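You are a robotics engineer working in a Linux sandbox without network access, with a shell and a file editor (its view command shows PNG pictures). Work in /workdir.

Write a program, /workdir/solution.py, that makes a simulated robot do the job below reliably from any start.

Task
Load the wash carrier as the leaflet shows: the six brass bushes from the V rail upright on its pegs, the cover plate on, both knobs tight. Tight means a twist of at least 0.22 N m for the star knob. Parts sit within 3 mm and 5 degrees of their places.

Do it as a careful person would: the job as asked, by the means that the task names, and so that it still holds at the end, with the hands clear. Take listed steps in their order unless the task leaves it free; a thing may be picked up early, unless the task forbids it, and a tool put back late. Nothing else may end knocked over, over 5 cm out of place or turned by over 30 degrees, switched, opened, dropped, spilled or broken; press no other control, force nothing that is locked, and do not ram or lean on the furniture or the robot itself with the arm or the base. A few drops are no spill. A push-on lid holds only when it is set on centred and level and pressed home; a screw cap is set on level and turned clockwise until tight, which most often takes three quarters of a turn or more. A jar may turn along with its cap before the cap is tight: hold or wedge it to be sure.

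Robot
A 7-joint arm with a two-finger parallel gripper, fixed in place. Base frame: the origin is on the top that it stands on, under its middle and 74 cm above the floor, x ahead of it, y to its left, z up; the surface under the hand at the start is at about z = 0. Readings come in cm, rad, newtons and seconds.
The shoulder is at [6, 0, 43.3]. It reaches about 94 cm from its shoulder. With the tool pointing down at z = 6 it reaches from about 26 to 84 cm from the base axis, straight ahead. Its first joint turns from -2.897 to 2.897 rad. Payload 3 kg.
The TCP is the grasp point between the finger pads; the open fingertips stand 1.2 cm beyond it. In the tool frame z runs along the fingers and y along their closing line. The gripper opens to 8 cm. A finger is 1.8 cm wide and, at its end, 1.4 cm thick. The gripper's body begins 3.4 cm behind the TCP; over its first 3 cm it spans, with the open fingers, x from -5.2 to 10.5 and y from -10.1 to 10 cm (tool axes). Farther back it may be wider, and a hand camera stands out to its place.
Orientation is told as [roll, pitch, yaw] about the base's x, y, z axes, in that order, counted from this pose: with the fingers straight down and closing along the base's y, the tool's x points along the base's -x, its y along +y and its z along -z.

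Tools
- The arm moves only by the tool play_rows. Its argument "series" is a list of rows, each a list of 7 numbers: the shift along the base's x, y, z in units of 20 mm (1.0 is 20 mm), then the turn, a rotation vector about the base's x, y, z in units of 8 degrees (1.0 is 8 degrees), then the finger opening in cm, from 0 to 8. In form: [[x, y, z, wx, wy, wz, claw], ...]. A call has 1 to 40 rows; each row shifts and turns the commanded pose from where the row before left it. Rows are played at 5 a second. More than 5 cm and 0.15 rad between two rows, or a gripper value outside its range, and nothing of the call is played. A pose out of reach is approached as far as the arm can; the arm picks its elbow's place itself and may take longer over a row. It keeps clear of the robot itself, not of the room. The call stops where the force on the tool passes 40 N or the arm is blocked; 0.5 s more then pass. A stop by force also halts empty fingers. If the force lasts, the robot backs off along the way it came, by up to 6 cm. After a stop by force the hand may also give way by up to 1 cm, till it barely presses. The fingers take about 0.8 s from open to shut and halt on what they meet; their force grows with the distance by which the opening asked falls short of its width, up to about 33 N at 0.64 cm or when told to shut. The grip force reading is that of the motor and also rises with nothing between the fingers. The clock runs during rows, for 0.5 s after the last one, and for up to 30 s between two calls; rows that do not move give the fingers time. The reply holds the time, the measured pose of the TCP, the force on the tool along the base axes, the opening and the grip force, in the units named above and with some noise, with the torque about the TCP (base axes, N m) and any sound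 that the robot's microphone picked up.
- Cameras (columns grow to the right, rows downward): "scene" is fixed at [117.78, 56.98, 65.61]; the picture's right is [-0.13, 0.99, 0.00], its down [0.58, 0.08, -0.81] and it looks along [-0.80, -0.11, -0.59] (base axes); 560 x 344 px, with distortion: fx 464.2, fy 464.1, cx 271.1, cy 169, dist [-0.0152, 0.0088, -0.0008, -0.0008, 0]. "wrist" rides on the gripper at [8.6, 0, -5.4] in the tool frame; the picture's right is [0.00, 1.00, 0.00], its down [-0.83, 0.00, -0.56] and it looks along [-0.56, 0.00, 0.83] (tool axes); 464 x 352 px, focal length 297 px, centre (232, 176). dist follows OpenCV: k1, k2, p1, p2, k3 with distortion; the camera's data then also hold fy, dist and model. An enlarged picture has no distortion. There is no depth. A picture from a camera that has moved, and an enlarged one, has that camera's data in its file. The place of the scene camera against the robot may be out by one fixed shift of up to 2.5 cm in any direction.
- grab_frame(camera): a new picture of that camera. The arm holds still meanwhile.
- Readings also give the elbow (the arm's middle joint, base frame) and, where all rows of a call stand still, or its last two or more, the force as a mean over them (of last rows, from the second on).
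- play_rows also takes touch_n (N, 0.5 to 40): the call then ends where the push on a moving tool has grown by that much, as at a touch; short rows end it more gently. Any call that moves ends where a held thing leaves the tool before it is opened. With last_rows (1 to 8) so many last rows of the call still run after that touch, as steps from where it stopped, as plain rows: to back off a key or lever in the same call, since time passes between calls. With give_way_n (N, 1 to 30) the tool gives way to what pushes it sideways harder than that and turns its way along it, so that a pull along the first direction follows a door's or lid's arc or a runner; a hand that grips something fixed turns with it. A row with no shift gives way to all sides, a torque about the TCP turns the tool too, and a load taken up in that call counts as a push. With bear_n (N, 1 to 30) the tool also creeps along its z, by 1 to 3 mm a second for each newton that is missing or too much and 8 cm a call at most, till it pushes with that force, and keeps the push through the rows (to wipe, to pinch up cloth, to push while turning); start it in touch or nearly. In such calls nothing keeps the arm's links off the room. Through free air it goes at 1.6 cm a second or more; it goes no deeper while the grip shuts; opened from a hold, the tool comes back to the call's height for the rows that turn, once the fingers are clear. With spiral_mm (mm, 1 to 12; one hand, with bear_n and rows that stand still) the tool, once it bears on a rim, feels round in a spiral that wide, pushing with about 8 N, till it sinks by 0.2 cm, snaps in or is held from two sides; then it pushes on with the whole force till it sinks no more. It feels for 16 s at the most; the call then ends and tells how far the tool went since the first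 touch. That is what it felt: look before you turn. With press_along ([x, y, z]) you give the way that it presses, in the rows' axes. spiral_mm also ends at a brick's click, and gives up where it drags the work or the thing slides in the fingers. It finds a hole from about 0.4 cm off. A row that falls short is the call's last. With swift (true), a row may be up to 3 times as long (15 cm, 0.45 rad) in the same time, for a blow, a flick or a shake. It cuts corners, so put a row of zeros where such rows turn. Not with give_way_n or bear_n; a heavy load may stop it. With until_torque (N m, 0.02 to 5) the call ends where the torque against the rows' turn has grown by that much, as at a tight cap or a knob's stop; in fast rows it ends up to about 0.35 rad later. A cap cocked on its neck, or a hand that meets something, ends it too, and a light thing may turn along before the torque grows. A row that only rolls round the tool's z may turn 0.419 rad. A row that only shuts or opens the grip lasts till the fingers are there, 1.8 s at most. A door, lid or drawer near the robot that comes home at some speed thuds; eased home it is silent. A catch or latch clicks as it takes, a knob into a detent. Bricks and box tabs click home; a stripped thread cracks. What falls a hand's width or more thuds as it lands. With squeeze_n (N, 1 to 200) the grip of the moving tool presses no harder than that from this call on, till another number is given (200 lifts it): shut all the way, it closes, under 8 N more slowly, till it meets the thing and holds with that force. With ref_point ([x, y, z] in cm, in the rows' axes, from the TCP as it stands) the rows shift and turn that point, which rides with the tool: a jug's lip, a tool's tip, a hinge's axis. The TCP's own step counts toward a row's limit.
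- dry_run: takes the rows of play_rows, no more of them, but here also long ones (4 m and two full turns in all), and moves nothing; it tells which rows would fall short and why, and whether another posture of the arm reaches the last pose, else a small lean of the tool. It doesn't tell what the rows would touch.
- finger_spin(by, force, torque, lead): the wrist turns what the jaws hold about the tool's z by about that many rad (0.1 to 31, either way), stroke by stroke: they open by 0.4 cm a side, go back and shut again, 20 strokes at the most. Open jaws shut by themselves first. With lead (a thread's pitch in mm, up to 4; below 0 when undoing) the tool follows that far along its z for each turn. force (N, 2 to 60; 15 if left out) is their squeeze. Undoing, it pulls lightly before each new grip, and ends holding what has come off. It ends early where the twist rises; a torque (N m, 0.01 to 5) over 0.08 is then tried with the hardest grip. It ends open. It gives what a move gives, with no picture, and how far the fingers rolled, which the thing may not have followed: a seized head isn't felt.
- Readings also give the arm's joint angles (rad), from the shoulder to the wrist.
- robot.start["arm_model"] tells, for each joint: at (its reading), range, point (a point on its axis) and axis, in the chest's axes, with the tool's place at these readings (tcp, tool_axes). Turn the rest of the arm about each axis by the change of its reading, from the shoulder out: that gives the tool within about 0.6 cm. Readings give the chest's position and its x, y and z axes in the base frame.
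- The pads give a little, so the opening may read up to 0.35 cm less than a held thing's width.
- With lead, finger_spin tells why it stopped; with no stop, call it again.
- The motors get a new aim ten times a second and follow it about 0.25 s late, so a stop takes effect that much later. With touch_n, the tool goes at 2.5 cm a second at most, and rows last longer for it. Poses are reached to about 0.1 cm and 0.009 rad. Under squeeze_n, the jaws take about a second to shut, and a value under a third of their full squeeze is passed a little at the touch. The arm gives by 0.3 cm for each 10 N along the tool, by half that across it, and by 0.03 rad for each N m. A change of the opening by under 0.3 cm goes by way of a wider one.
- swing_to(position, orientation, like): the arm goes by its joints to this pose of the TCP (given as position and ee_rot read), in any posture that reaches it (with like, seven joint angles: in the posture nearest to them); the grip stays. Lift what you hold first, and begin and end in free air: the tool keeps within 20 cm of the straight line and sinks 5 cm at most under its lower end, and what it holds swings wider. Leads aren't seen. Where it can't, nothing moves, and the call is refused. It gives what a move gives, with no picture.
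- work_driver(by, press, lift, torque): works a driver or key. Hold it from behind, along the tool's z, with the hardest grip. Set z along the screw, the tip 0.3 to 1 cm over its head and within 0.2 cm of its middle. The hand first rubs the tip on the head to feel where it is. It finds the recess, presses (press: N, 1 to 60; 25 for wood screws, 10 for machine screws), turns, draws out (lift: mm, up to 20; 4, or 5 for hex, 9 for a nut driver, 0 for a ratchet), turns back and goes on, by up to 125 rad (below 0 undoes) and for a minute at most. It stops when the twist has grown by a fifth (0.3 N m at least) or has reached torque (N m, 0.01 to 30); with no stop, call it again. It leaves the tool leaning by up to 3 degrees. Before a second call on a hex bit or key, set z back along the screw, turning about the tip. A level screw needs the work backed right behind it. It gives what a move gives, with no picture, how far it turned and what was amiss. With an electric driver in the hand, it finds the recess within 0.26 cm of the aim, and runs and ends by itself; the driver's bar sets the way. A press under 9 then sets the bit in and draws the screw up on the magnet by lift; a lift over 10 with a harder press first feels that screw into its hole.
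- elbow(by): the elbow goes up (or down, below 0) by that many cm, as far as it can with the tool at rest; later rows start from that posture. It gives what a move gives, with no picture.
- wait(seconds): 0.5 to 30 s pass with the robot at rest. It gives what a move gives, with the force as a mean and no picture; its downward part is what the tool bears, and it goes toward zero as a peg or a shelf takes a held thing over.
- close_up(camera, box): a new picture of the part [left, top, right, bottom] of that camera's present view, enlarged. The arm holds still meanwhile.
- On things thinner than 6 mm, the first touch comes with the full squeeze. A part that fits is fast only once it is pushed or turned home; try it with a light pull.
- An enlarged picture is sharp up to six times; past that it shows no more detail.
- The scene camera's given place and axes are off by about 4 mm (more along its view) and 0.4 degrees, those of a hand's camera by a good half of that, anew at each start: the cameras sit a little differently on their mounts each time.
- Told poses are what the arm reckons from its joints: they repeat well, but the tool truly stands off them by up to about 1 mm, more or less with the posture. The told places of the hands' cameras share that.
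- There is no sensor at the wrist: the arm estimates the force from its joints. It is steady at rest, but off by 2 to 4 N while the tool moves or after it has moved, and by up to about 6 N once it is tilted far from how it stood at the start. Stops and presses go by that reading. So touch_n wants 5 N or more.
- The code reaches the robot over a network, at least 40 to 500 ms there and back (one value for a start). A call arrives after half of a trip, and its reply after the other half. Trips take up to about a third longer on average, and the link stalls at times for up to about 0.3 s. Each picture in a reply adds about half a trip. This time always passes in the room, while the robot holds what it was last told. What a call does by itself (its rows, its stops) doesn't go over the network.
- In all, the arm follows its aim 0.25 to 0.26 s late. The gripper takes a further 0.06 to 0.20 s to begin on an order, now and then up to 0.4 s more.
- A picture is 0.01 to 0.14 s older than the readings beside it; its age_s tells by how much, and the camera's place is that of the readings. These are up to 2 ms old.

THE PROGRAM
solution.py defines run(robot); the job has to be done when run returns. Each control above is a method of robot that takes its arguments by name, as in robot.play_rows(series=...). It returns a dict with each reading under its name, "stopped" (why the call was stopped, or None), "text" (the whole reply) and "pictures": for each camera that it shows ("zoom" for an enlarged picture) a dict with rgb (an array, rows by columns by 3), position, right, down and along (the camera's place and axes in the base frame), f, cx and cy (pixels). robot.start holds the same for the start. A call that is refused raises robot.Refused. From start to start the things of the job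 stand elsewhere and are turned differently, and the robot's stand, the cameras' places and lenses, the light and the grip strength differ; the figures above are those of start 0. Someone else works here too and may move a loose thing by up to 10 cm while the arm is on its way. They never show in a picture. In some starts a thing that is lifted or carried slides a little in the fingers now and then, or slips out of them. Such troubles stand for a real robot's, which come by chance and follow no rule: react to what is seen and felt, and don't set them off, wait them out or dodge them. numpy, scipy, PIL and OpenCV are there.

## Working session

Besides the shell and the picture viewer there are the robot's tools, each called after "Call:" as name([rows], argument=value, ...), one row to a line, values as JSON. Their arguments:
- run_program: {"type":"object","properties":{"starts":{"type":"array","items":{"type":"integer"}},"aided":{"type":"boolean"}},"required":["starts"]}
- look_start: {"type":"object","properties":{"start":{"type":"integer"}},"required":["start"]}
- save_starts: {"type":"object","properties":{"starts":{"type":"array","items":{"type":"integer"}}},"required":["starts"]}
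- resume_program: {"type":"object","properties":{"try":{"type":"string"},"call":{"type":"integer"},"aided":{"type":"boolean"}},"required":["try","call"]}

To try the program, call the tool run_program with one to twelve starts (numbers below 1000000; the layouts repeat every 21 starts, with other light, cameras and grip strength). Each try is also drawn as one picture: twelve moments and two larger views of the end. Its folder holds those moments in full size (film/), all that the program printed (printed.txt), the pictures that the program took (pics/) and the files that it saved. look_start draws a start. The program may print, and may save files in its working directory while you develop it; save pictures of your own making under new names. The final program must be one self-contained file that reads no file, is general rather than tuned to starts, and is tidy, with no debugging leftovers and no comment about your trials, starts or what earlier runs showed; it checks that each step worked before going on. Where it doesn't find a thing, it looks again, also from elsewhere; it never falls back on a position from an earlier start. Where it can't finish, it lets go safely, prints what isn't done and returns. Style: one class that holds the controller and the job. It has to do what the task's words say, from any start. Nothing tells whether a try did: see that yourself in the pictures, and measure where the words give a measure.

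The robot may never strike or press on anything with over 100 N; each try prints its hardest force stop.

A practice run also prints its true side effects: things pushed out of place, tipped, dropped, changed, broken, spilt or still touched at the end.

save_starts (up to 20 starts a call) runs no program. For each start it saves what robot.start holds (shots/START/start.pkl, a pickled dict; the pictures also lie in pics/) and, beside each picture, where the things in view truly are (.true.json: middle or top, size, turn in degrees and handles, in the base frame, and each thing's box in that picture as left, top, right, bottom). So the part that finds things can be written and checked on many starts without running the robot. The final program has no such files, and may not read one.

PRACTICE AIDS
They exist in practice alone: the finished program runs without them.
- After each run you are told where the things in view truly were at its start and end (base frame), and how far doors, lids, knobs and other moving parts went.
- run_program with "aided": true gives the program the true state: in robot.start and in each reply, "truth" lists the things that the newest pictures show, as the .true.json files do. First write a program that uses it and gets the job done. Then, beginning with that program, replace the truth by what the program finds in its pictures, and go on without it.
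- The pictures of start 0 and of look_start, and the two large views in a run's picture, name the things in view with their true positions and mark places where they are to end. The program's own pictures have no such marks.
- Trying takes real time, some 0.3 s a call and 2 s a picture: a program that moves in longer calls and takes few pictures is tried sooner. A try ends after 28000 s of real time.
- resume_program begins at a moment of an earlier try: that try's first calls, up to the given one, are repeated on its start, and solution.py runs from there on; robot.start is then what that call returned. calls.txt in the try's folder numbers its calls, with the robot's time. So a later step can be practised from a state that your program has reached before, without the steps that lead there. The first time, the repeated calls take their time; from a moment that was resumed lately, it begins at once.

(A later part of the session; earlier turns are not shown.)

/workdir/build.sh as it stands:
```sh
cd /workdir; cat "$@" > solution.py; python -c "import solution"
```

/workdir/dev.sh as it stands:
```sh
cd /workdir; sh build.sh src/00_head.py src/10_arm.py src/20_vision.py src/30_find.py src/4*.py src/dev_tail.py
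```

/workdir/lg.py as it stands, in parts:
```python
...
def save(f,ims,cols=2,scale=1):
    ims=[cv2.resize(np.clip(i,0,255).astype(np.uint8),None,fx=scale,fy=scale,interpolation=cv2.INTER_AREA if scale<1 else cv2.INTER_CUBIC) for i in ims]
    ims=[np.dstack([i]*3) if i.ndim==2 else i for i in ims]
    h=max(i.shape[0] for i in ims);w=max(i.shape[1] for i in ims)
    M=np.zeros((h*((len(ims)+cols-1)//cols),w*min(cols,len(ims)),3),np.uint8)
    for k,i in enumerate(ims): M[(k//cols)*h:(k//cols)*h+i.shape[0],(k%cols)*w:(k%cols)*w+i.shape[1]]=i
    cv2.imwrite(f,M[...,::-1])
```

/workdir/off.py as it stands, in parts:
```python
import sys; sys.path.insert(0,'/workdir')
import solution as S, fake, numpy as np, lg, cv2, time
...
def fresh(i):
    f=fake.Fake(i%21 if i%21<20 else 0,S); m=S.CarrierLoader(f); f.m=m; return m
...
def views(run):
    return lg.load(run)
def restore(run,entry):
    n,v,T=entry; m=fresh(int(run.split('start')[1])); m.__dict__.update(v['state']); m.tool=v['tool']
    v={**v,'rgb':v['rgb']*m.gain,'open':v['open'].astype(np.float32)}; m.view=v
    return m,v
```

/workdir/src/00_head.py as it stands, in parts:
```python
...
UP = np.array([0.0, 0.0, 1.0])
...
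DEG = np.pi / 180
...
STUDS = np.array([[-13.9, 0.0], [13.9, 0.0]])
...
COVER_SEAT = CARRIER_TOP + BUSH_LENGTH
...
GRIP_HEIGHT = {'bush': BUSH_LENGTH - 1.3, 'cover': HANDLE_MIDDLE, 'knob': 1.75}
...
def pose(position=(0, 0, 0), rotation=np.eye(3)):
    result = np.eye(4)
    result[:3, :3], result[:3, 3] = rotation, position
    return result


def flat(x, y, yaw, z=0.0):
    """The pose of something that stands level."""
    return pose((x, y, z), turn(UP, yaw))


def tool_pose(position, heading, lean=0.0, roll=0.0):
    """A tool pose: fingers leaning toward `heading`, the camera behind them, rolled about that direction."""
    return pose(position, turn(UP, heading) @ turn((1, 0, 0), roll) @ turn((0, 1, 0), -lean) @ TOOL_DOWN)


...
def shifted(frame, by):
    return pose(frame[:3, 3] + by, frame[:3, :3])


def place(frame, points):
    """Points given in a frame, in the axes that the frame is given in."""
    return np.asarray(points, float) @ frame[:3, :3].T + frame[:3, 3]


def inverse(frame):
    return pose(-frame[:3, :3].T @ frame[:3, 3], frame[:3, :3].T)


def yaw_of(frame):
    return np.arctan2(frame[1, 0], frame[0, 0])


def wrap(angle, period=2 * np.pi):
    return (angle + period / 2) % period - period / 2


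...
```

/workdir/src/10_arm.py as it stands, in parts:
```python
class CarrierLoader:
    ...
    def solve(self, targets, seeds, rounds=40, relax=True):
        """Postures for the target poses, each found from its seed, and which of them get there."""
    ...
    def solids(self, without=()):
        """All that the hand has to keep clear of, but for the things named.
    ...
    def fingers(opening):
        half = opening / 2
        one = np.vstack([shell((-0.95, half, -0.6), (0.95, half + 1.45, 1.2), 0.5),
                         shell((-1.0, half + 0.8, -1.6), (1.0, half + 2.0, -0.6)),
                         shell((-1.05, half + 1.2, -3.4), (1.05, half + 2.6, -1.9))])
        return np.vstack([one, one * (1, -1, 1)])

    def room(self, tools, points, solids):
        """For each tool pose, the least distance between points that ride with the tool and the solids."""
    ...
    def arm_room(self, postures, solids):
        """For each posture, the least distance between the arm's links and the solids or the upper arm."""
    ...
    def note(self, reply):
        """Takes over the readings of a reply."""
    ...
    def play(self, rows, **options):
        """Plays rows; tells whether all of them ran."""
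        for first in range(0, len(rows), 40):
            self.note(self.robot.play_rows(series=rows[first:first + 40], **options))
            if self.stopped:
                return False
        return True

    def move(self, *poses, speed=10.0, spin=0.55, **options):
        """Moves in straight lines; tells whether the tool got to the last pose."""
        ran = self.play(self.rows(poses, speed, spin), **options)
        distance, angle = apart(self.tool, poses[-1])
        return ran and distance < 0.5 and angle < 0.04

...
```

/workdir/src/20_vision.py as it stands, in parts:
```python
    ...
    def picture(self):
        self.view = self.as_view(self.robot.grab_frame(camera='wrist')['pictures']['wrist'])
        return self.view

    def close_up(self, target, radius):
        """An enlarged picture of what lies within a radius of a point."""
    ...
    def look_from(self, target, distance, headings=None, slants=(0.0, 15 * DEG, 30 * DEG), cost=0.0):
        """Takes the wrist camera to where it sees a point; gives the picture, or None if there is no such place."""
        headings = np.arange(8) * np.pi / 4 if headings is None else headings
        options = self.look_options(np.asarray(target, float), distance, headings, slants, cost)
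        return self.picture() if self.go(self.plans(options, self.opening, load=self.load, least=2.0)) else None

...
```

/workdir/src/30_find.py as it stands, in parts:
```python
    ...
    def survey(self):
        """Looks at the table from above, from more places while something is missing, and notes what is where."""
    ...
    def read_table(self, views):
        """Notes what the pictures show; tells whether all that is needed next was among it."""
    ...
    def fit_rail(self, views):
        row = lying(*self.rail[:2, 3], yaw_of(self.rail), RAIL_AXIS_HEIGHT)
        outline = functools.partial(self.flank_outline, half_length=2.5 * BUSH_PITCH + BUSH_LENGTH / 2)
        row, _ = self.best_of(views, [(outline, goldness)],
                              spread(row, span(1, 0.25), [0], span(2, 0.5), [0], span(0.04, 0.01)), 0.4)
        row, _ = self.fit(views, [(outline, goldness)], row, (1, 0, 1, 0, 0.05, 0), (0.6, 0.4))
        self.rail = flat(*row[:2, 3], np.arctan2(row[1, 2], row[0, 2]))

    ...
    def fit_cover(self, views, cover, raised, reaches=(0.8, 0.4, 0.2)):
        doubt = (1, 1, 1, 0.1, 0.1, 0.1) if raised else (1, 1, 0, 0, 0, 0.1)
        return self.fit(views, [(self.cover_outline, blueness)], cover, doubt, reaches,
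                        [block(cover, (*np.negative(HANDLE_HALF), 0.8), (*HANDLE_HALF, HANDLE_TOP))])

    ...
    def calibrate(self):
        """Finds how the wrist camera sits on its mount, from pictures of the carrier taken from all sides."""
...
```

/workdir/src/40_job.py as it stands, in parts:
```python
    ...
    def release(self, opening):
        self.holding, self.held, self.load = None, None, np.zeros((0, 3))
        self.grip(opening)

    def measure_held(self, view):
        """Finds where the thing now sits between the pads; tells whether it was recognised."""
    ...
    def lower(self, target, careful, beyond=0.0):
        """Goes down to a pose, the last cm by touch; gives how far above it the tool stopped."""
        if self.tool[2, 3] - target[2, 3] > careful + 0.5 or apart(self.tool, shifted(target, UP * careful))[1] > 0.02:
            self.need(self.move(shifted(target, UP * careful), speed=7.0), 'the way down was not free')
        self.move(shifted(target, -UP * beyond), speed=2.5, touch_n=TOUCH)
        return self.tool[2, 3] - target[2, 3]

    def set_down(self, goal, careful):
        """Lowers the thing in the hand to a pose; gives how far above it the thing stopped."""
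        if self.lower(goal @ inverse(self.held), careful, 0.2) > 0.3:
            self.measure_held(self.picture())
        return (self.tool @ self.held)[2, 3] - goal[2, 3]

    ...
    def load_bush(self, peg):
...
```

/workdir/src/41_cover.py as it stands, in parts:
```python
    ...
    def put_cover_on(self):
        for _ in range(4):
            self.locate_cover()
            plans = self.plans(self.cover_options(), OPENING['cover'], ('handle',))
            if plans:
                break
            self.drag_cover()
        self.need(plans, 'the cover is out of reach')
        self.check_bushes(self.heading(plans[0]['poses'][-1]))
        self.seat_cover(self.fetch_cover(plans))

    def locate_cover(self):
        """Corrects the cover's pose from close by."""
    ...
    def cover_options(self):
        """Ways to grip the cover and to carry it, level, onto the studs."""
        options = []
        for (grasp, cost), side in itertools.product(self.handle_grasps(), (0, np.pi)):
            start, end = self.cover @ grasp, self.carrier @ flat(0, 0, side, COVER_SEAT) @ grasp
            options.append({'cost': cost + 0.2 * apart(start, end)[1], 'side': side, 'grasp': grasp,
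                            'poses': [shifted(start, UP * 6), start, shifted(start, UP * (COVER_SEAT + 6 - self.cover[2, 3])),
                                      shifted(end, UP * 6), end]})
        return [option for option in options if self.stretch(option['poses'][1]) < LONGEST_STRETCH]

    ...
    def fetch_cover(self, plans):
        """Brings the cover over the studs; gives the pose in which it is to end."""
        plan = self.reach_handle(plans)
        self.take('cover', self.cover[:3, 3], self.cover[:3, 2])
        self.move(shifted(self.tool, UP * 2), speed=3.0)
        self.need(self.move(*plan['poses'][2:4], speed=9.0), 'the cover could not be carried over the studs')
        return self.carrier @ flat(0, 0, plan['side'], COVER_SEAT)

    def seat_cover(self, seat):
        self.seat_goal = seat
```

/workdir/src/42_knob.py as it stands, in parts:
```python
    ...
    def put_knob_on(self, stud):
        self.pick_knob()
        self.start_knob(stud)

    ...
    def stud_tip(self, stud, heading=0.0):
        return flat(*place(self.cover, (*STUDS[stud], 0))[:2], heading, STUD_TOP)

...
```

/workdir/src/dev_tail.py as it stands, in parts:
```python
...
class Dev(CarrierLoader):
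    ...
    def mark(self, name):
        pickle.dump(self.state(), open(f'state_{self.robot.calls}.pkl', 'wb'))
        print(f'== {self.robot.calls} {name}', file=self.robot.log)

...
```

```bash
cd /workdir; cat runs/014_start1/log.txt | cut -c1-260; cat > tmp/show.py <<'E'
import sys; sys.path.insert(0,'/workdir')
from off import *
run=sys.argv[1]; L=views(run); sel=sys.argv[2:]
if not sel: print([(i,e[0]) for i,e in enumerate(L)]); sys.exit()
ims=[]
for k in sel:
    e=L[int(k)]; im=np.clip(e[1]['rgb']*e[1]['state']['gain'],0,255).astype(np.uint8).copy(); cv2.putText(im,e[0][:40],(3,14),0,0.45,(255,255,0),1); ims.append(im)
lg.save('tmp/s.png',ims,2 if len(ims)<=4 else 3,1.3 if len(ims)<=4 else 1)
E
python tmp/show.py 014_start1; python tmp/show.py 014_start1 -4 -3 -2 -1
```

```text
== 189 put_cover_on ()
    plans look_from 24 13 0.1s cost 0.8 room 20.1 [-1.08  1.11  0.02  0.78  0.3   1.29  1.4 ]
190 365s swing look_from<locate_cover  p [48.48, -67.19, 25.38] r [  -0.11   17.3  -147.19] f [0.4, 0.0, 0.8] gap 6.59 0.0 
    fit fit_cover 1.00 [ 49.05 -66.7    0.  ] 127.23 by [-0.1   0.13  0.  ]
    plans put_cover_on 10 7 0.3s cost 1.8 room 1.9 [-0.76  1.22 -0.37  1.11  0.53  0.69 -0.32]
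    plans look_from 12 12 0.1s cost 0.5 room 14.8 [-1.13  0.44  0.02  1.95 -0.15  1.21 -0.2 ]
192 369s swing look_from<check_bushes  p [26.78, -47.54, 23.59] r [  0.23  27.1  -47.61] f [2.3, -1.6, 0.7] gap 6.59 0.1 
    fit fit_carrier 1.00 [ 23.36 -43.74   0.  ] -47.60 by [-0.03  0.01  0.  ]
    best find_rim 0.99
    fit find_rim 0.65 [ 20.82 -34.47   4.75] -47.60 by [ 0.01 -0.05  0.  ]
    best find_rim 1.00
    fit find_rim 0.74 [ 26.53 -40.83   4.75] -47.60 by [ 0.06 -0.07  0.  ]
    best find_rim 0.95
    fit find_rim 0.97 [ 32.32 -47.2    4.75] -47.60 by [ 0.05 -0.08  0.  ]
    best find_rim 0.83
    fit find_rim 0.66 [ 14.41 -40.27   4.75] -47.60 by [0.02 0.03 0.  ]
    best find_rim 0.99
    fit find_rim 0.71 [ 20.12 -46.55   4.75] -47.60 by [-0.14  0.03  0.  ]
    best find_rim 0.97
    fit find_rim 0.90 [ 26.05 -53.04   4.75] -47.60 by [-0.07 -0.04  0.  ]
== 193 fetch_cover 
194 371s play_ grip<open_to  p [26.76, -47.52, 23.56] r [  0.11  27.16 -47.78] f [2.0, -1.9, 0.2] gap 4.49 0.0 
195 373s swing reach_handle<fetch_cover  p [49.04, -66.59, 9.97] r [  0.   -11.97 -52.88] f [1.0, 0.3, 0.4] gap 4.49 0.0 
    fit fit_cover 0.98 [ 48.92 -66.65   0.  ] 127.25 by [-0.13  0.05  0.  ]
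198 375s play_ lower<reach_handle  p [48.9, -66.63, 6.54] r [  0.   -11.97 -52.88] f [1.3, 0.1, 0.5] gap 4.49 0.1 
199 377s play_ lower<reach_handle {'touch_n': 13.0} p [48.88, -66.66, 4.01] r [  0.   -12.15 -52.43] f [0.9, -0.2, -1.7] gap 4.49 0.1 
200 380s play_ grip<take  p [48.86, -66.64, 3.96] r [  0.   -12.15 -52.43] f [1.6, -0.2, -1.1] gap 1.79 22.7 
201 381s play_ fetch_cover<method  p [48.86, -66.61, 6.07] r [  0.   -12.03 -52.43] f [0.4, -1.1, -3.2] gap 1.79 23.2 
202 389s play_ fetch_cover<method  p [23.43, -43.75, 18.05] r [ -0.11 -11.8  -47.9 ] f [1.8, -0.8, -3.9] gap 1.79 23.3 
== 202 seat_cover 
    fit measure_held 0.84 [ 23.49 -43.79  14.11] -47.70 by [ 0.05 -0.02  0.02]
    held cover True moved [-0.05  0.03 -0.01] 0.2 at [ 23.49 -43.79  14.11] -47.7 tilt 0.3 true [23.5, -43.9, 16.3] -48.0 0
204 396s play_ lower<set_down  p [23.43, -43.79, 15.11] r [  0.17 -12.38 132.93] f [1.8, -2.0, -4.6] gap 1.79 23.0 
205 399s play_ lower<set_down {'touch_n': 13.0} p [23.43, -43.7, 12.58] r [  0.29 -11.92 131.89] f [1.8, -2.5, -3.3] gap 1.79 23.3 stopped in row 8: the force on the tool changed by as much as was asked; the commanded pose now lies on the row's line, as far al
    fit measure_held 0.88 [ 23.36 -43.66   8.67] 132.19 by [ 0.15 -0.13 -0.01]
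    held cover True moved [-0.   -0.02 -0.03] 0.1 at [ 23.36 -43.66   8.67] 132.2 tilt 0.2 true [23.3, -43.6, 10.9] 132.0 0
== 207 end
[(0, '0 '), (1, '191 look_from<locate_cover'), (2, '193 look_from<check_bushes'), (3, '197 reach_handle<fetch_cover'), (4, '203 <module><<module>'), (5, '206 set_down<<module>'), (6, '207 <module><<module>')]
```

View /workdir/tmp/s.png

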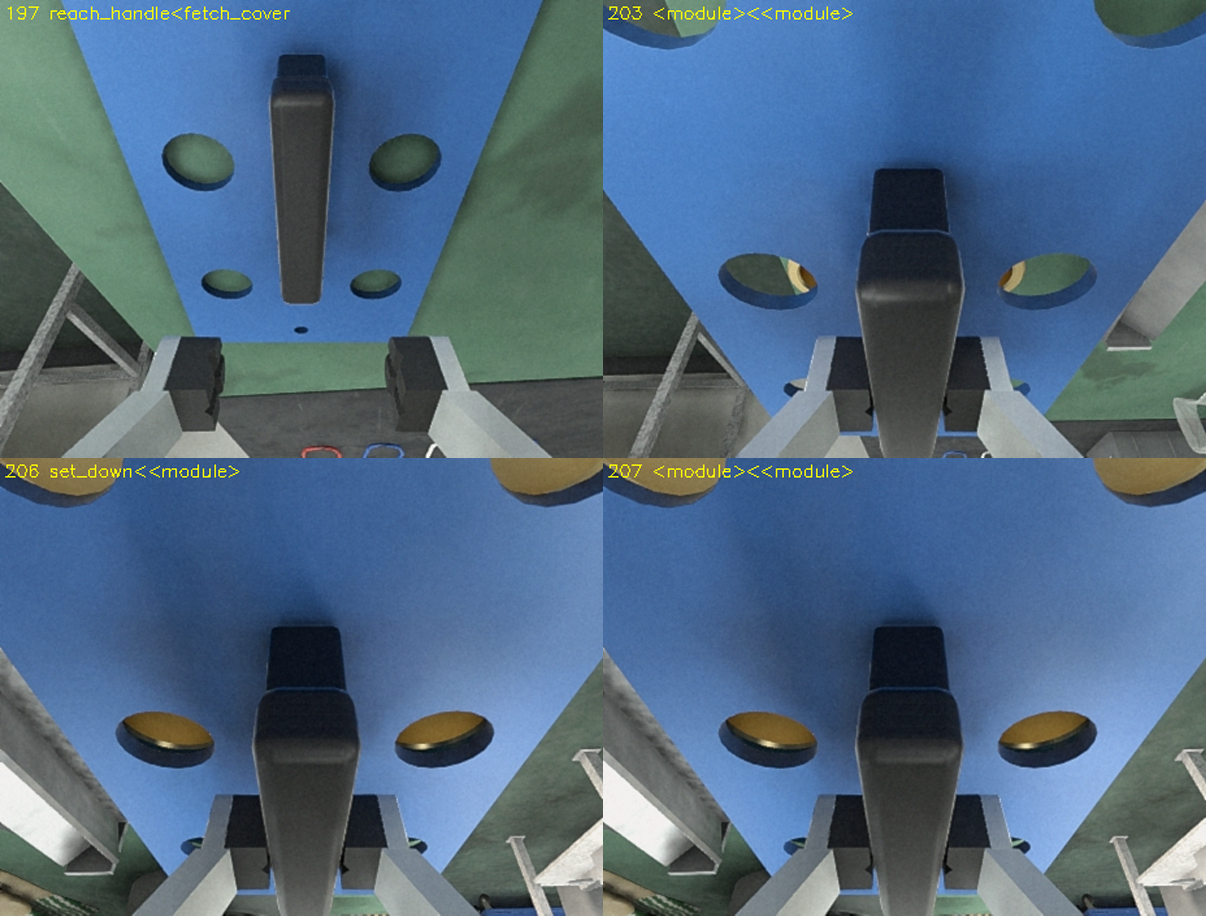

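```bash
cd /workdir && python - <<'E'
p='src/41_cover.py'; s=open(p).read()
s=s.replace('''        self.seat_cover(self.fetch_cover(plans))
''','''        self.fetch_cover(plans)
        self.seat_cover()
''')
s=s.replace('''        """Brings the cover over the studs; gives the pose in which it is to end."""''','''        """Brings the cover over the studs."""''')
s=s.replace('''        return self.carrier @ flat(0, 0, plan['side'], COVER_SEAT)

    def seat_cover(self, seat):
        self.seat_goal = seat
''','''
    def seat_cover(self):
        self.measure_held(self.picture())
        side = np.pi * (abs(wrap(yaw_of(self.tool @ self.held) - yaw_of(self.carrier))) > np.pi / 2)
        self.seat_goal = self.carrier @ flat(0, 0, side, COVER_SEAT)
''')
s=s.replace("'side': side, ","")
open(p,'w').write(s)
E
cat > dev_main.py <<'E'
if not resumed:
    views = m.survey(); m.calibrate(); m.fit_rail(views); m.read_table(views)
    for peg in range(6): m.load_bush(peg)
m.put_cover_on()
seat = m.seat_goal
h = m.set_down(seat, 3.0)
print('cover too high', h, m.force)
m.play([[0]*6+[0]]*8, bear_n=12, press_along=[0,0,-1])
print(m.reply['text'])
m.measure_held(m.picture())
m.release(4.5)
m.move(shifted(m.tool, UP*8))
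m.cover=seat
v=m.look_from(place(seat,(0,0,0)), 31)
m.cover,sh=m.fit_cover([v], shifted(seat,UP*0.3), True)
m.cover_on=True
m.mark('cover on')
for stud in (0,1):
    p=place(m.cover,(*STUDS[stud],0.7))
    v=m.look_from(p, 16, slants=np.array([50,40,30])*DEG)
    m.close_up(p,2.5)
E
sh dev.sh
```

```text
(no output)
```

Call:
resume_program(try="013_start1", call=188, aided=true)

```text
start 1: the program ran to its end; ended at 410 s after 30 calls; force stops 0; side effects: none; picture: runs/015_start1/film.png
truly, at the start (base frame, cm): wash carrier middle [23.4, -43.7, 5.2], turned -48.0 degrees; brass bush middle [24.0, -17.0, 5.9], turned 45.0 degrees; brass bush middle [29.4, -22.3, 5.9], turned 45.0 degrees; brass bush middle [34.8, -27.7, 5.9], turned 45.0 degrees; brass bush middle [40.2, -33.1, 5.9], turned 45.0 degrees; brass bush middle [45.5, -38.5, 5.9], turned 45.0 degrees; brass bush middle [50.9, -43.8, 5.9], turned 45.0 degrees; blue cover plate middle [49.0, -66.7, 2.2], turned -53.0 degrees; star knob middle [27.2, -11.6, 1.1], turned 55.0 degrees; star knob middle [9.6, -21.7, 1.1], turned -121.0 degrees
truly, at the end (base frame, cm): wash carrier middle [23.4, -43.7, 5.2], turned -48.0 degrees; brass bush middle [26.0, -53.0, 4.8], turned -3.0 degrees; brass bush middle [20.2, -46.5, 4.8], turned -2.0 degrees; brass bush middle [32.3, -47.3, 4.8], turned 87.0 degrees; brass bush middle [26.5, -40.9, 4.8], turned -3.0 degrees; brass bush middle [20.9, -34.5, 4.8], turned -3.0 degrees; blue cover plate middle [23.4, -43.8, 10.3], turned -48.0 degrees; star knob middle [27.2, -11.6, 1.1], turned 55.0 degrees
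state /workdir/runs/013_start1/state_188.pkl
cover too high 0.5751605589370197 [ 1.5  0.5 -4.1]
time: 395.0
position: [23.34, -43.72, 12.05]
ee_rot: [0.002, -0.22, -0.836]
wrist_force: [2.6, -0.2, 7.1]
mean force: [2.52, 1.11, 6.54]
moment: [0.25, 0.42, 0.28]
finger_gap: 1.79
grip_force: 22.9
joint angles: [-1.063, 0.483, 0.023, 2.429, 1.178, 0.038, -1.382]
elbow: [16.91, -19.09, 67.41]
joints allow a turn about the tool's z of: [3.491, -4.189]
chest position: [0.0, -0.01, 43.3]
chest axes: [[1.0, 0.0, 0.0], [0.0, 1.0, -0.0001], [0.0, 0.0001, 1.0]]
```

```bash
cd /workdir; sed -n '/seat_cover/,$p' runs/015_start1/log.txt | cut -c1-360; python tmp/show.py 015_start1 -6 -5 -4 -3 -2 -1
```

```text
== 202 seat_cover ()
    fit measure_held 0.84 [ 23.43 -43.69  14.18] -47.68 by [-0.03  0.08 -0.02]
    held cover True moved [-0.02  0.03  0.  ] 0.2 at [ 23.43 -43.69  14.18] -47.7 tilt 0.2 true [23.4, -43.7, 16.4] -48.0 0
204 389s play_ lower<set_down  p [23.28, -43.72, 15.02] r [  0.   -11.8  -47.38] f [0.1, -0.2, -3.3] gap 1.79 23.0 
205 392s play_ lower<set_down {'touch_n': 13.0} p [23.38, -43.69, 12.6] r [  0.4  -11.92 -47.96] f [1.5, 0.5, -4.1] gap 1.79 23.3 stopped in row 8: the force on the tool changed by as much as was asked; the commanded pose now lies on the row's line, as far along as the tool got
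    fit measure_held 0.87 [ 23.44 -43.76   8.68] -47.78 by [-0.1   0.03  0.03]
    held cover True moved [-0.02 -0.05 -0.05] 0.4 at [ 23.44 -43.76   8.68] -47.8 tilt 0.1 true [23.4, -43.8, 10.9] -48.0 0
207 395s play_ <module><<module> {'bear_n': 12, 'press_along': [0, 0, -1]} p [23.34, -43.72, 12.05] r [  0.11 -12.61 -47.9 ] f [2.6, -0.2, 7.1] gap 1.79 22.9 
    fit measure_held 0.90 [ 23.41 -43.78   8.1 ] -47.69 by [ 0.06 -0.02 -0.  ]
    held cover True moved [0.05 0.03 0.02] 0.7 at [ 23.41 -43.78   8.1 ] -47.7 tilt 0.1 true [23.4, -43.8, 10.3] -48.0 0
209 398s play_ grip<release  p [23.37, -43.71, 12.05] r [  0.11 -12.61 -47.9 ] f [1.6, -0.9, -0.5] gap 4.49 0.1 
210 399s play_ <module><<module>  p [23.33, -43.67, 19.59] r [  0.23 -11.97 -47.9 ] f [1.9, -0.2, -1.0] gap 4.49 0.1 
    plans look_from 24 23 0.1s cost 0.4 room 20.4 [-0.9   0.16 -0.07  2.2  -0.43  1.1  -0.72]
211 402s swing look_from<<module>  p [28.35, -43.82, 30.33] r [ 0.11 27.39  0.  ] f [0.6, -1.6, -0.6] gap 4.49 0.0 
    fit fit_cover 0.99 [ 23.46 -43.82   8.1 ] -47.57 by [ 0.11 -0.08 -0.3 ]
== 212 cover on
    plans look_from 24 23 0.2s cost 0.6 room 6.2 [-1.47  0.16  0.    2.66  0.52  0.65 -2.72]
213 406s swing look_from<<module>  p [12.47, -35.15, 17.25] r [  0.11 -22.57  44.92] f [0.1, -0.1, -0.2] gap 4.49 0.1 
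    plans look_from 24 24 0.1s cost 0.3 room 6.1 [-1.23  0.65  0.01  1.81  0.45  0.9  -2.33]
216 409s swing look_from<<module>  p [31.28, -55.7, 17.25] r [ -0.11 -22.57  44.98] f [-0.1, 1.5, 0.5] gap 4.49 0.0 
```

View /workdir/tmp/s.png

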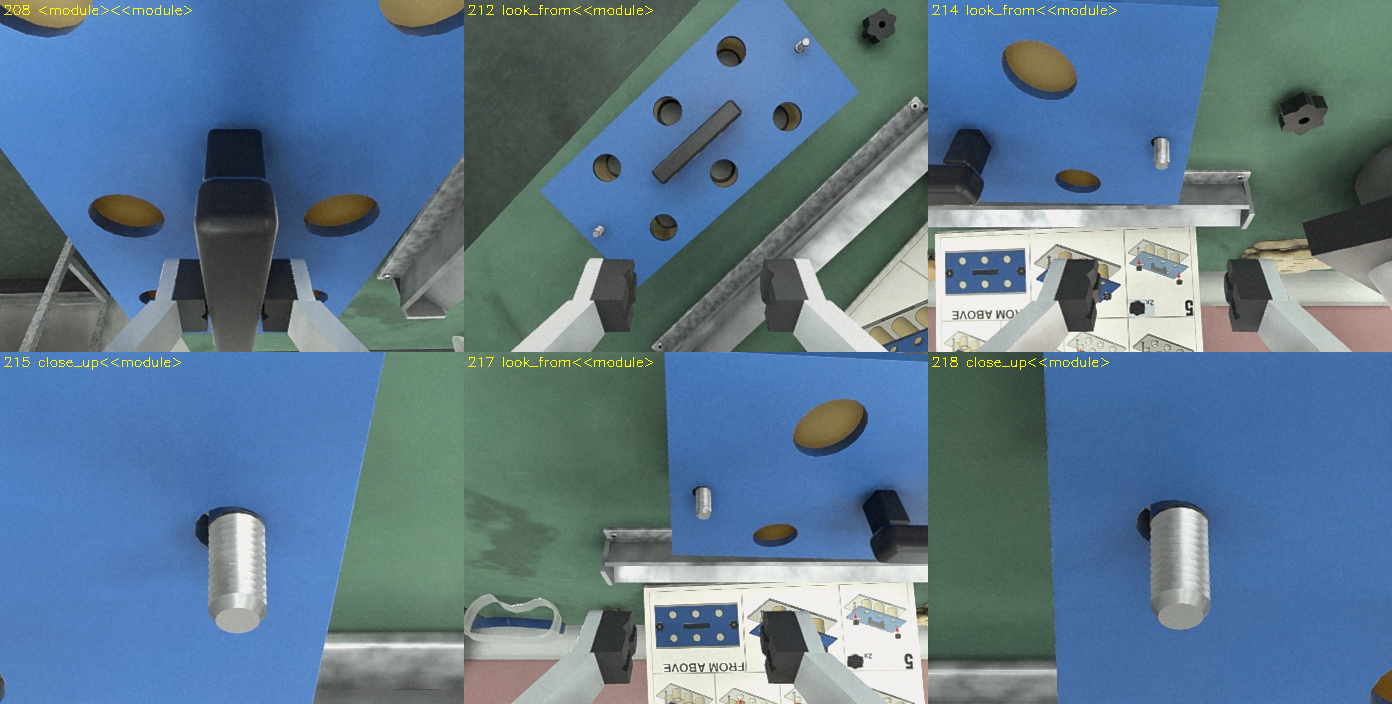

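```bash
cd /workdir && echo "013_start0 013_start1 013_start6 013_start7 013_start11 013_start14 013_start19 015_start1" > resume.txt && cat > dev_main.py <<'E'
print(m.knobs, m.cover)
m.put_knob_on(0)
tip = m.stud_tip(0, yaw_of(m.tool @ m.held))
m.close_up(tip[:3,3], 2.5)
m.mark('hover')
h = m.lower(shifted(tip, -UP*1.0) @ inverse(m.held), 2.0)
print('stopped above', (m.tool@m.held)[:3,3], m.force)
m.close_up(tip[:3,3], 3.5)
m.play([[0]*6+[0]]*2, bear_n=8, spiral_mm=3, press_along=[0,0,-1])
print(m.reply['text'])
print('now', (m.tool@m.held)[:3,3], m.force)
m.close_up(tip[:3,3], 3.5)
m.mark('on stud')
m.holding=None
for k in range(3):
    m.note(m.robot.finger_spin(by=20, force=15, torque=0.3, lead=1.25))
    print(m.reply['text'])
    m.close_up(tip[:3,3], 3.5)
E
sh dev.sh; grep -n "212 " runs/015_start1/calls.txt
```

```text
212:212 402.2 s grab_frame
```

Call:
resume_program(try="015_start1", call=212, aided=true)

```text
start 1: the program ran to its end; ended at 407 s after 5 calls; force stops 0; side effects: none; picture: runs/016_start1/film.png
truly, at the start (base frame, cm): wash carrier middle [23.4, -43.7, 5.2], turned -48.0 degrees; brass bush middle [24.0, -17.0, 5.9], turned 45.0 degrees; brass bush middle [29.4, -22.3, 5.9], turned 45.0 degrees; brass bush middle [34.8, -27.7, 5.9], turned 45.0 degrees; brass bush middle [40.2, -33.1, 5.9], turned 45.0 degrees; brass bush middle [45.5, -38.5, 5.9], turned 45.0 degrees; brass bush middle [50.9, -43.8, 5.9], turned 45.0 degrees; blue cover plate middle [49.0, -66.7, 2.2], turned -53.0 degrees; star knob middle [27.2, -11.6, 1.1], turned 55.0 degrees; star knob middle [9.6, -21.7, 1.1], turned -121.0 degrees
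truly, at the end (base frame, cm): wash carrier middle [23.4, -43.7, 5.2], turned -48.0 degrees; brass bush middle [26.0, -53.0, 4.8], turned -3.0 degrees; brass bush middle [20.2, -46.5, 4.8], turned -2.0 degrees; brass bush middle [32.3, -47.3, 4.8], turned 87.0 degrees; brass bush middle [26.5, -40.9, 4.8], turned -3.0 degrees; brass bush middle [20.9, -34.5, 4.8], turned -3.0 degrees; blue cover plate middle [23.4, -43.8, 10.3], turned -48.0 degrees; star knob middle [27.2, -11.6, 1.1], turned 55.0 degrees; star knob middle [9.6, -21.7, 1.1], turned -121.0 degrees; leaflet middle [53.0, -15.6, 13.3], turned -39.0 degrees
state /workdir/runs/015_start1/state_212.pkl
[array([[  1. ,   0. ,   0. ,   9.5],
       [  0. ,   1. ,   0. , -21.5],
       [  0. ,   0. ,   1. ,   0. ],
       [  0. ,   0. ,   0. ,   1. ]]), array([[  1. ,   0. ,   0. ,  27. ],
       [  0. ,   1. ,   0. , -11.5],
       [  0. ,   0. ,   1. ,   0. ],
       [  0. ,   0. ,   0. ,   1. ]])] [[  0.67   0.74   0.    23.46]
 [ -0.74   0.67  -0.   -43.82]
 [ -0.    -0.     1.     8.1 ]
 [  0.     0.     0.     1.  ]]
Traceback (most recent call last):
  File "solution.py", line 1466, in pick_knob
    self.need(plan, 'the next knob is out of reach')
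    ~~~~~~~~~^^^^^^^^^^^^^^^^^^^^^^^^^^^^^^^^^^^^^^^
  File "solution.py", line 1571, in need
    CarrierLoader.need(condition, setback)
    ~~~~~~~~~~~~~~~~~~^^^^^^^^^^^^^^^^^^^^
  File "solution.py", line 601, in need
    raise RuntimeError(setback)
RuntimeError: the next knob is out of reach
```

```bash
cd /workdir; cat runs/016_start1/log.txt | cut -c1-360; python tmp/show.py 016_start1
```

```text
== 213 put_knob_on (0,)
214 404s play_ grip<open_to  p [28.42, -43.76, 30.28] r [ 0.11 27.44  0.  ] f [1.4, -2.2, -0.6] gap 5.59 0.0 
    plans look_from 32 16 0.2s cost 0.4 room 3.9 [-1.38  0.25 -0.07  2.78  0.13  0.6  -0.  ]
215 406s swing look_from<pick_knob  p [9.4, -26.51, 12.33] r [  0.23  27.27 -90.01] f [-0.2, -1.2, 0.5] gap 5.59 0.1 
    best recognise_knob 0.81
    fit recognise_knob 0.99 [  9.57 -21.65   0.  ] -0.69 by [0.07 0.08 0.  ]
    plans pick_knob 36 1 0.1s cost 6.4 room 0.3 [-1.68  0.45  0.06  2.84 -1.16  0.18  0.6 ]
    SETBACK the next knob is out of reach
[(0, '0 '), (1, '216 look_from<pick_knob'), (2, '217 close_up<pick_knob')]
```

```bash
cd /workdir && python tmp/show.py 016_start1 1 2; cat tmp/d.py; cat > tmp/g.py <<'E'
import sys; sys.path.insert(0,'.')
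from off import *
L=views('016_start1'); m,v=restore('016_start1',L[2])
m.hand_body=fresh(1).hand_body
print(m.low,m.high, m.clutter)
knob=flat(9.57,-21.65,-0.01)
m.knobs[0]=knob
m.joints=np.array([-1.38,0.25,-0.07,2.78,0.13,0.6,0])
sol=m.solids(('knob','table')); al=m.solids(('knob',))
for side, lean in itertools.product(np.arange(6) * np.pi / 3, (0, 15, -15, 28, -30, -42)):
    grasp = knob@tool_pose((0, 0, GRIP_HEIGHT['knob'] - 0.3), side, lean * DEG) @ pose((0, 0, -0.3))
    seeds=m.seeds(grasp); P,ok=m.solve(np.tile(grasp,(len(seeds),1,1)),seeds)
    print(round(side/DEG),lean,'tips %.1f body %.1f'%(m.room([grasp],m.fingers(5.6),sol)[0],m.room([grasp],m.hand_body,al)[0]),ok.astype(int),m.arm_room(P,al)[ok], P[ok][:1])
E
python tmp/g.py
```

```text
import sys; sys.path.insert(0,'.')
from off import *
import lay
def setup(i):
    m=fresh(i); T=lay.things(i); g=lambda n:[t for t in T if t['name']==n]
    bs=np.array([t['centre'] for t in g('brass bush')]); c=g('wash carrier')[0]
    d=bs[-1]-bs[0]; y=np.round(np.arctan2(d[1],d[0])/(np.pi/4))*np.pi/4
    ax=np.array([np.cos(y),np.sin(y),0]); far=bs[np.argmax(np.linalg.norm(bs[:,:2]-(6,0),axis=1))]; ax*=np.sign(ax[:2]@(far[:2]-(6,0)))
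    mid=far-ax*19
    m.rail=flat(*mid[:2],y)
    if place(inverse(m.rail),c['centre'])[1]>0: m.rail=m.rail@flat(0,0,np.pi)
    m.carrier=flat(*c['centre'][:2],yaw_of(m.rail)+wrap(c['yaw']*DEG-yaw_of(m.rail),np.pi))
    cv=g('blue cover plate'); m.cover=flat(*cv[0]['centre'][:2],cv[0]['yaw']*DEG) if cv else None
    lf=g('leaflet'); m.leaflet=flat(*lf[0]['centre'][:2],yaw_of(m.rail)+wrap(lf[0]['yaw']*DEG-yaw_of(m.rail),np.pi))@pose((0,-9.65,0)) if lf else None
    m.knobs=[flat(*k['centre'][:2],k['yaw']*DEG) for k in g('star knob')]; m.filled=list(range(6)); m.clutter=[]
    return m
def grasps(m,cover,leans,rolls,rise=3,offs=(0,)):
    o=[]
    for side in (0,np.pi):
        for l in leans:
            for r in rolls:
              for off in offs:
                G=tool_pose(place(cover,(off,0,HANDLE_MIDDLE)),yaw_of(cover)+side,l*DEG,r*DEG)
                o.append({'cost':abs(l)*0.02+abs(r)*0.1,'poses':[shifted(G,UP*rise),G],'d':(side>0,l,r,off)})
    return o
if __name__=='__main__':
  for i in range(20):
    m=setup(i)
    if m.cover is None: print(i,'no cover'); continue
    o=m.cover[:3,3]-m.shoulder; r=np.hypot(*o[:2]); rel=abs(wrap(yaw_of(m.cover)-np.arctan2(o[1],o[0]),np.pi))/DEG
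    a=m.plans(grasps(m,m.cover,(0,12,-12,24,-24,-34),(0,)),5,('handle',))
    b=m.plans(grasps(m,m.cover,(0,12,-12,24,-24,-34),(0,6,-6,12,-12,18,-18,24,-24,30,-30)),5,('handle',))
    pts=place(m.cover,shell((-15.5,-7.3,0.3),(15.5,7.3,0.3)))
    S_=m.solids(('table','plate','handle')); inward=-unit(o*(1,1,0))
    room=[d for d in np.arange(0,15,0.5) if distance_to(S_,pts+inward*d).min()<0.3]
    print(i,'r %.1f rel %.0f'%(r,rel),'room',room[:1],'| flat',[(p['d'],round(p['cost'],1),round(p['posture'][3],2)) for p in a[:1]],'| rolled',[(p['d'],round(p['cost'],1),round(p['posture'][3],2),round(float(p['room']),1)) for p in b[:2]])
[-2.86 -1.73 -2.86  0.1  -2.86 -0.58 -3.65] [2.86 1.73 2.86 3.04 2.86 3.12 2.08] [(array([[ 0.86, -0.51,  0.  , 29.22],
       [ 0.51,  0.86,  0.  , 10.88],
       [ 0.  ,  0.  ,  1.  ,  2.75],
       [ 0.  ,  0.  ,  0.  ,  1.  ]]), array([8.6 , 5.69, 2.75]), 0.0), (array([[ 0.71, -0.71,  0.  , 45.12],
       [ 0.71,  0.71,  0.  , 26.12],
       [ 0.  ,  0.  ,  1.  ,  2.75],
       [ 0.  ,  0.  ,  0.  ,  1.  ]]), array([6.69, 8.99, 2.75]), 0.0), (array([[  0.89,  -0.45,   0.  ,  79.75],
       [  0.45,   0.89,   0.  , -31.5 ],
       [  0.  ,   0.  ,   1.  ,   2.75],
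       [  0.  ,   0.  ,   0.  ,   1.  ]]), array([5.87, 2.85, 2.75]), 0.0), (array([[  0.86,  -0.51,   0.  ,  85.68],
       [  0.51,   0.86,   0.  , -46.14],
       [  0.  ,   0.  ,   1.  ,   2.75],
       [  0.  ,   0.  ,   0.  ,   1.  ]]), array([4.96, 6.03, 2.75]), 0.0)]
0 0 tips 3.3 body -1.2 [0 0 1 1 1 1] [5.98 5.98 5.98 5.98] [[-2.02  0.74  0.26  2.63 -2.46  0.28  0.66]]
0 15 tips 3.2 body -1.5 [0 0 1 1 1 1] [4.56 4.56 5.63 5.63] [[-2.52  0.91  0.41  2.6  -2.53  0.19  0.32]]
0 -15 tips 3.2 body -1.4 [1 1 1 1 1 1] [ 0.09 -0.26  5.69  5.69  5.69  5.69] [[-0.72  0.85 -0.36  2.91 -0.12 -0.44 -0.87]]
0 28 tips 3.3 body -1.4 [1 1 1 1 1 1] [-3.2  -3.29  1.81  1.81  4.88  4.88] [[-2.33  0.94  0.18  2.86 -0.63 -0.43 -1.65]]
0 -30 tips 3.3 body -1.3 [1 1 1 1 1 1] [3.63 3.63 3.63 3.63 3.63 3.63] [[-0.98  0.7  -0.25  2.67 -1.59  0.32  0.44]]
0 -42 tips 3.5 body -1.4 [1 1 1 1 1 1] [2.45 2.45 2.45 2.45 0.98 0.98] [[-1.02  0.71 -0.09  2.65 -1.31  0.6   0.29]]
60 0 tips 4.9 body -0.1 [0 0 1 1 1 1] [5.98 5.98 0.28 5.98] [[-2.02  0.74  0.26  2.63 -2.46  0.28 -0.39]]
60 15 tips 4.9 body -0.4 [1 1 1 1 1 1] [2.82 2.55 3.   6.43 2.69 5.33] [[-1.58  0.76 -0.2   2.76 -1.08 -0.26 -1.73]]
60 -15 tips 4.3 body -1.2 [0 0 1 1 1 0] [ 3.23  3.23 -2.3 ] [[-1.82  0.68  0.25  2.74 -2.61  0.57 -0.03]]
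60 28 tips 4.6 body -0.3 [1 1 1 1 1 0] [5.54 5.54 5.54 3.57 5.54] [[-2.2   0.76  0.31  2.74 -0.69  0.2  -2.25]]
60 -30 tips 4.2 body -1.2 [1 0 1 1 1 0] [ 0.35  0.35  0.35 -4.29] [[-0.97  0.69 -0.14  2.77 -2.55  0.68  0.51]]
60 -42 tips 4.3 body -1.4 [1 0 1 1 1 0] [-1.78 -1.78 -1.78 -6.24] [[-0.52  0.81 -0.27  2.76 -2.3   0.74  0.67]]
120 0 tips 4.9 body -0.2 [1 0 1 1 1 1] [5.98 5.98 5.98 5.98 5.98] [[-0.8   0.74 -0.26  2.63  2.46  0.28  0.73]]
120 15 tips 5.1 body 0.1 [1 1 1 1 1 1] [5.12 3.43 5.12 5.12 5.12 4.  ] [[-1.02  0.74  0.01  2.67  1.54  0.01  1.65]]
120 -15 tips 4.4 body -0.3 [1 0 0 0 1 1] [2.35 2.35 2.35] [[-0.69  0.74 -0.39  2.76  2.74  0.63  0.47]]
120 28 tips 5.1 body 0.1 [1 1 1 1 1 1] [ 2.26  2.26  2.26  2.26  2.26 -1.01] [[-0.02  1.08 -0.73  2.62  1.42  0.86  2.02]]
120 -30 tips 4.2 body -1.1 [1 0 0 0 1 1] [-1.99 -1.99 -1.99] [[-1.78  0.69  0.12  2.82  2.82  0.82 -0.38]]
120 -42 tips 4.4 body -1.5 [1 0 1 1 1 1] [-4.98 -9.17 -8.62 -4.98 -4.98] [[-2.42  0.87  0.3   2.82  2.56  0.91 -0.75]]
180 0 tips 3.3 body -1.2 [0 0 1 1 1 1] [5.98 5.98 5.98 5.98] [[-2.02  0.74  0.26  2.63 -2.46  0.28 -2.48]]
180 15 tips 3.2 body -1.4 [1 1 1 1 1 1] [-0.13 -0.13  5.69  5.69  5.69  5.69] [[-1.04  0.82  0.03  2.88  0.55 -0.48  1.65]]
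180 -15 tips 3.2 body -1.5 [1 0 1 1 1 1] [5.63 4.57 4.57 5.63 5.63] [[-1.53  0.68  0.1   2.64  2.38  0.29 -0.7 ]]
180 28 tips 3.3 body -1.4 [1 1 1 1 1 1] [3.9  3.61 3.9  3.9  3.9  3.9 ] [[-0.41  0.91 -0.18  2.68  1.45 -0.1   1.17]]
180 -30 tips 3.3 body -1.4 [1 1 1 1 1 1] [ 4.74 -3.19  1.15  1.15  4.74  4.74] [[-1.78  0.69  0.16  2.69  1.95  0.46 -0.51]]
180 -42 tips 3.4 body -1.4 [1 1 1 1 1 1] [ 3.93  3.93 -2.39 -2.39  3.93  3.93] [[-1.84  0.72  0.07  2.68  1.67  0.67 -0.39]]
240 0 tips 4.9 body -1.3 [0 0 0 1 1 1] [5.98 5.98 5.98] [[-1.84  0.73  0.16  2.6  -2.59  0.21 -3.29]]
240 15 tips 4.3 body -1.2 [0 0 0 1 1 1] [3.23 2.4  2.55] [[-1.81  0.68  0.25  2.74 -2.62  0.57 -3.16]]
240 -15 tips 4.9 body -0.4 [1 1 1 1 1 1] [3.15 2.55 3.   5.82 7.01 6.  ] [[-1.9   0.78  0.47  2.8   0.86 -0.24 -0.24]]
240 28 tips 4.2 body -1.4 [0 0 0 1 1 0] [ 0.73 -3.51] [[-1.15  0.67 -0.05  2.77 -2.57  0.7  -2.73]]
240 -30 tips 4.6 body -0.3 [1 1 1 1 1 1] [5.27 5.27 5.27 2.88 5.27 5.27] [[-1.46  0.66  0.04  2.68  0.96  0.36 -0.31]]
240 -42 tips 4.4 body -0.3 [1 1 1 0 1 1] [3.62 3.62 3.62 3.62 3.62] [[-1.56  0.7   0.02  2.6   0.66  0.6  -0.13]]
300 0 tips 4.9 body -1.4 [0 0 1 1 1 1] [5.98 5.98 5.98 5.98] [[-2.08  0.75  0.29  2.64 -2.43  0.3   1.65]]
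300 15 tips 4.4 body -0.7 [0 0 0 0 1 1] [2.35 2.35] [[-0.63  0.75 -0.42  2.77  2.73  0.64 -2.62]]
300 -15 tips 5.1 body 0.3 [1 1 1 1 1 1] [3.28 3.8  5.12 5.12 5.12 4.01] [[-1.22  0.69 -0.09  2.87  0.02 -0.16 -0.26]]
300 28 tips 4.2 body -1.3 [0 0 0 0 0 0] [] []
300 -30 tips 5.1 body 0.7 [1 1 1 1 1 0] [1.77 1.77 1.77 1.77 1.77] [[-1.24  0.66 -0.1   2.73 -0.28  0.27  0.01]]
300 -42 tips 5.1 body -0.5 [1 1 1 1 1 0] [-1.14 -1.14 -1.14 -1.14 -1.14] [[-1.26  0.7  -0.05  2.59 -0.25  0.58  0.01]]
```

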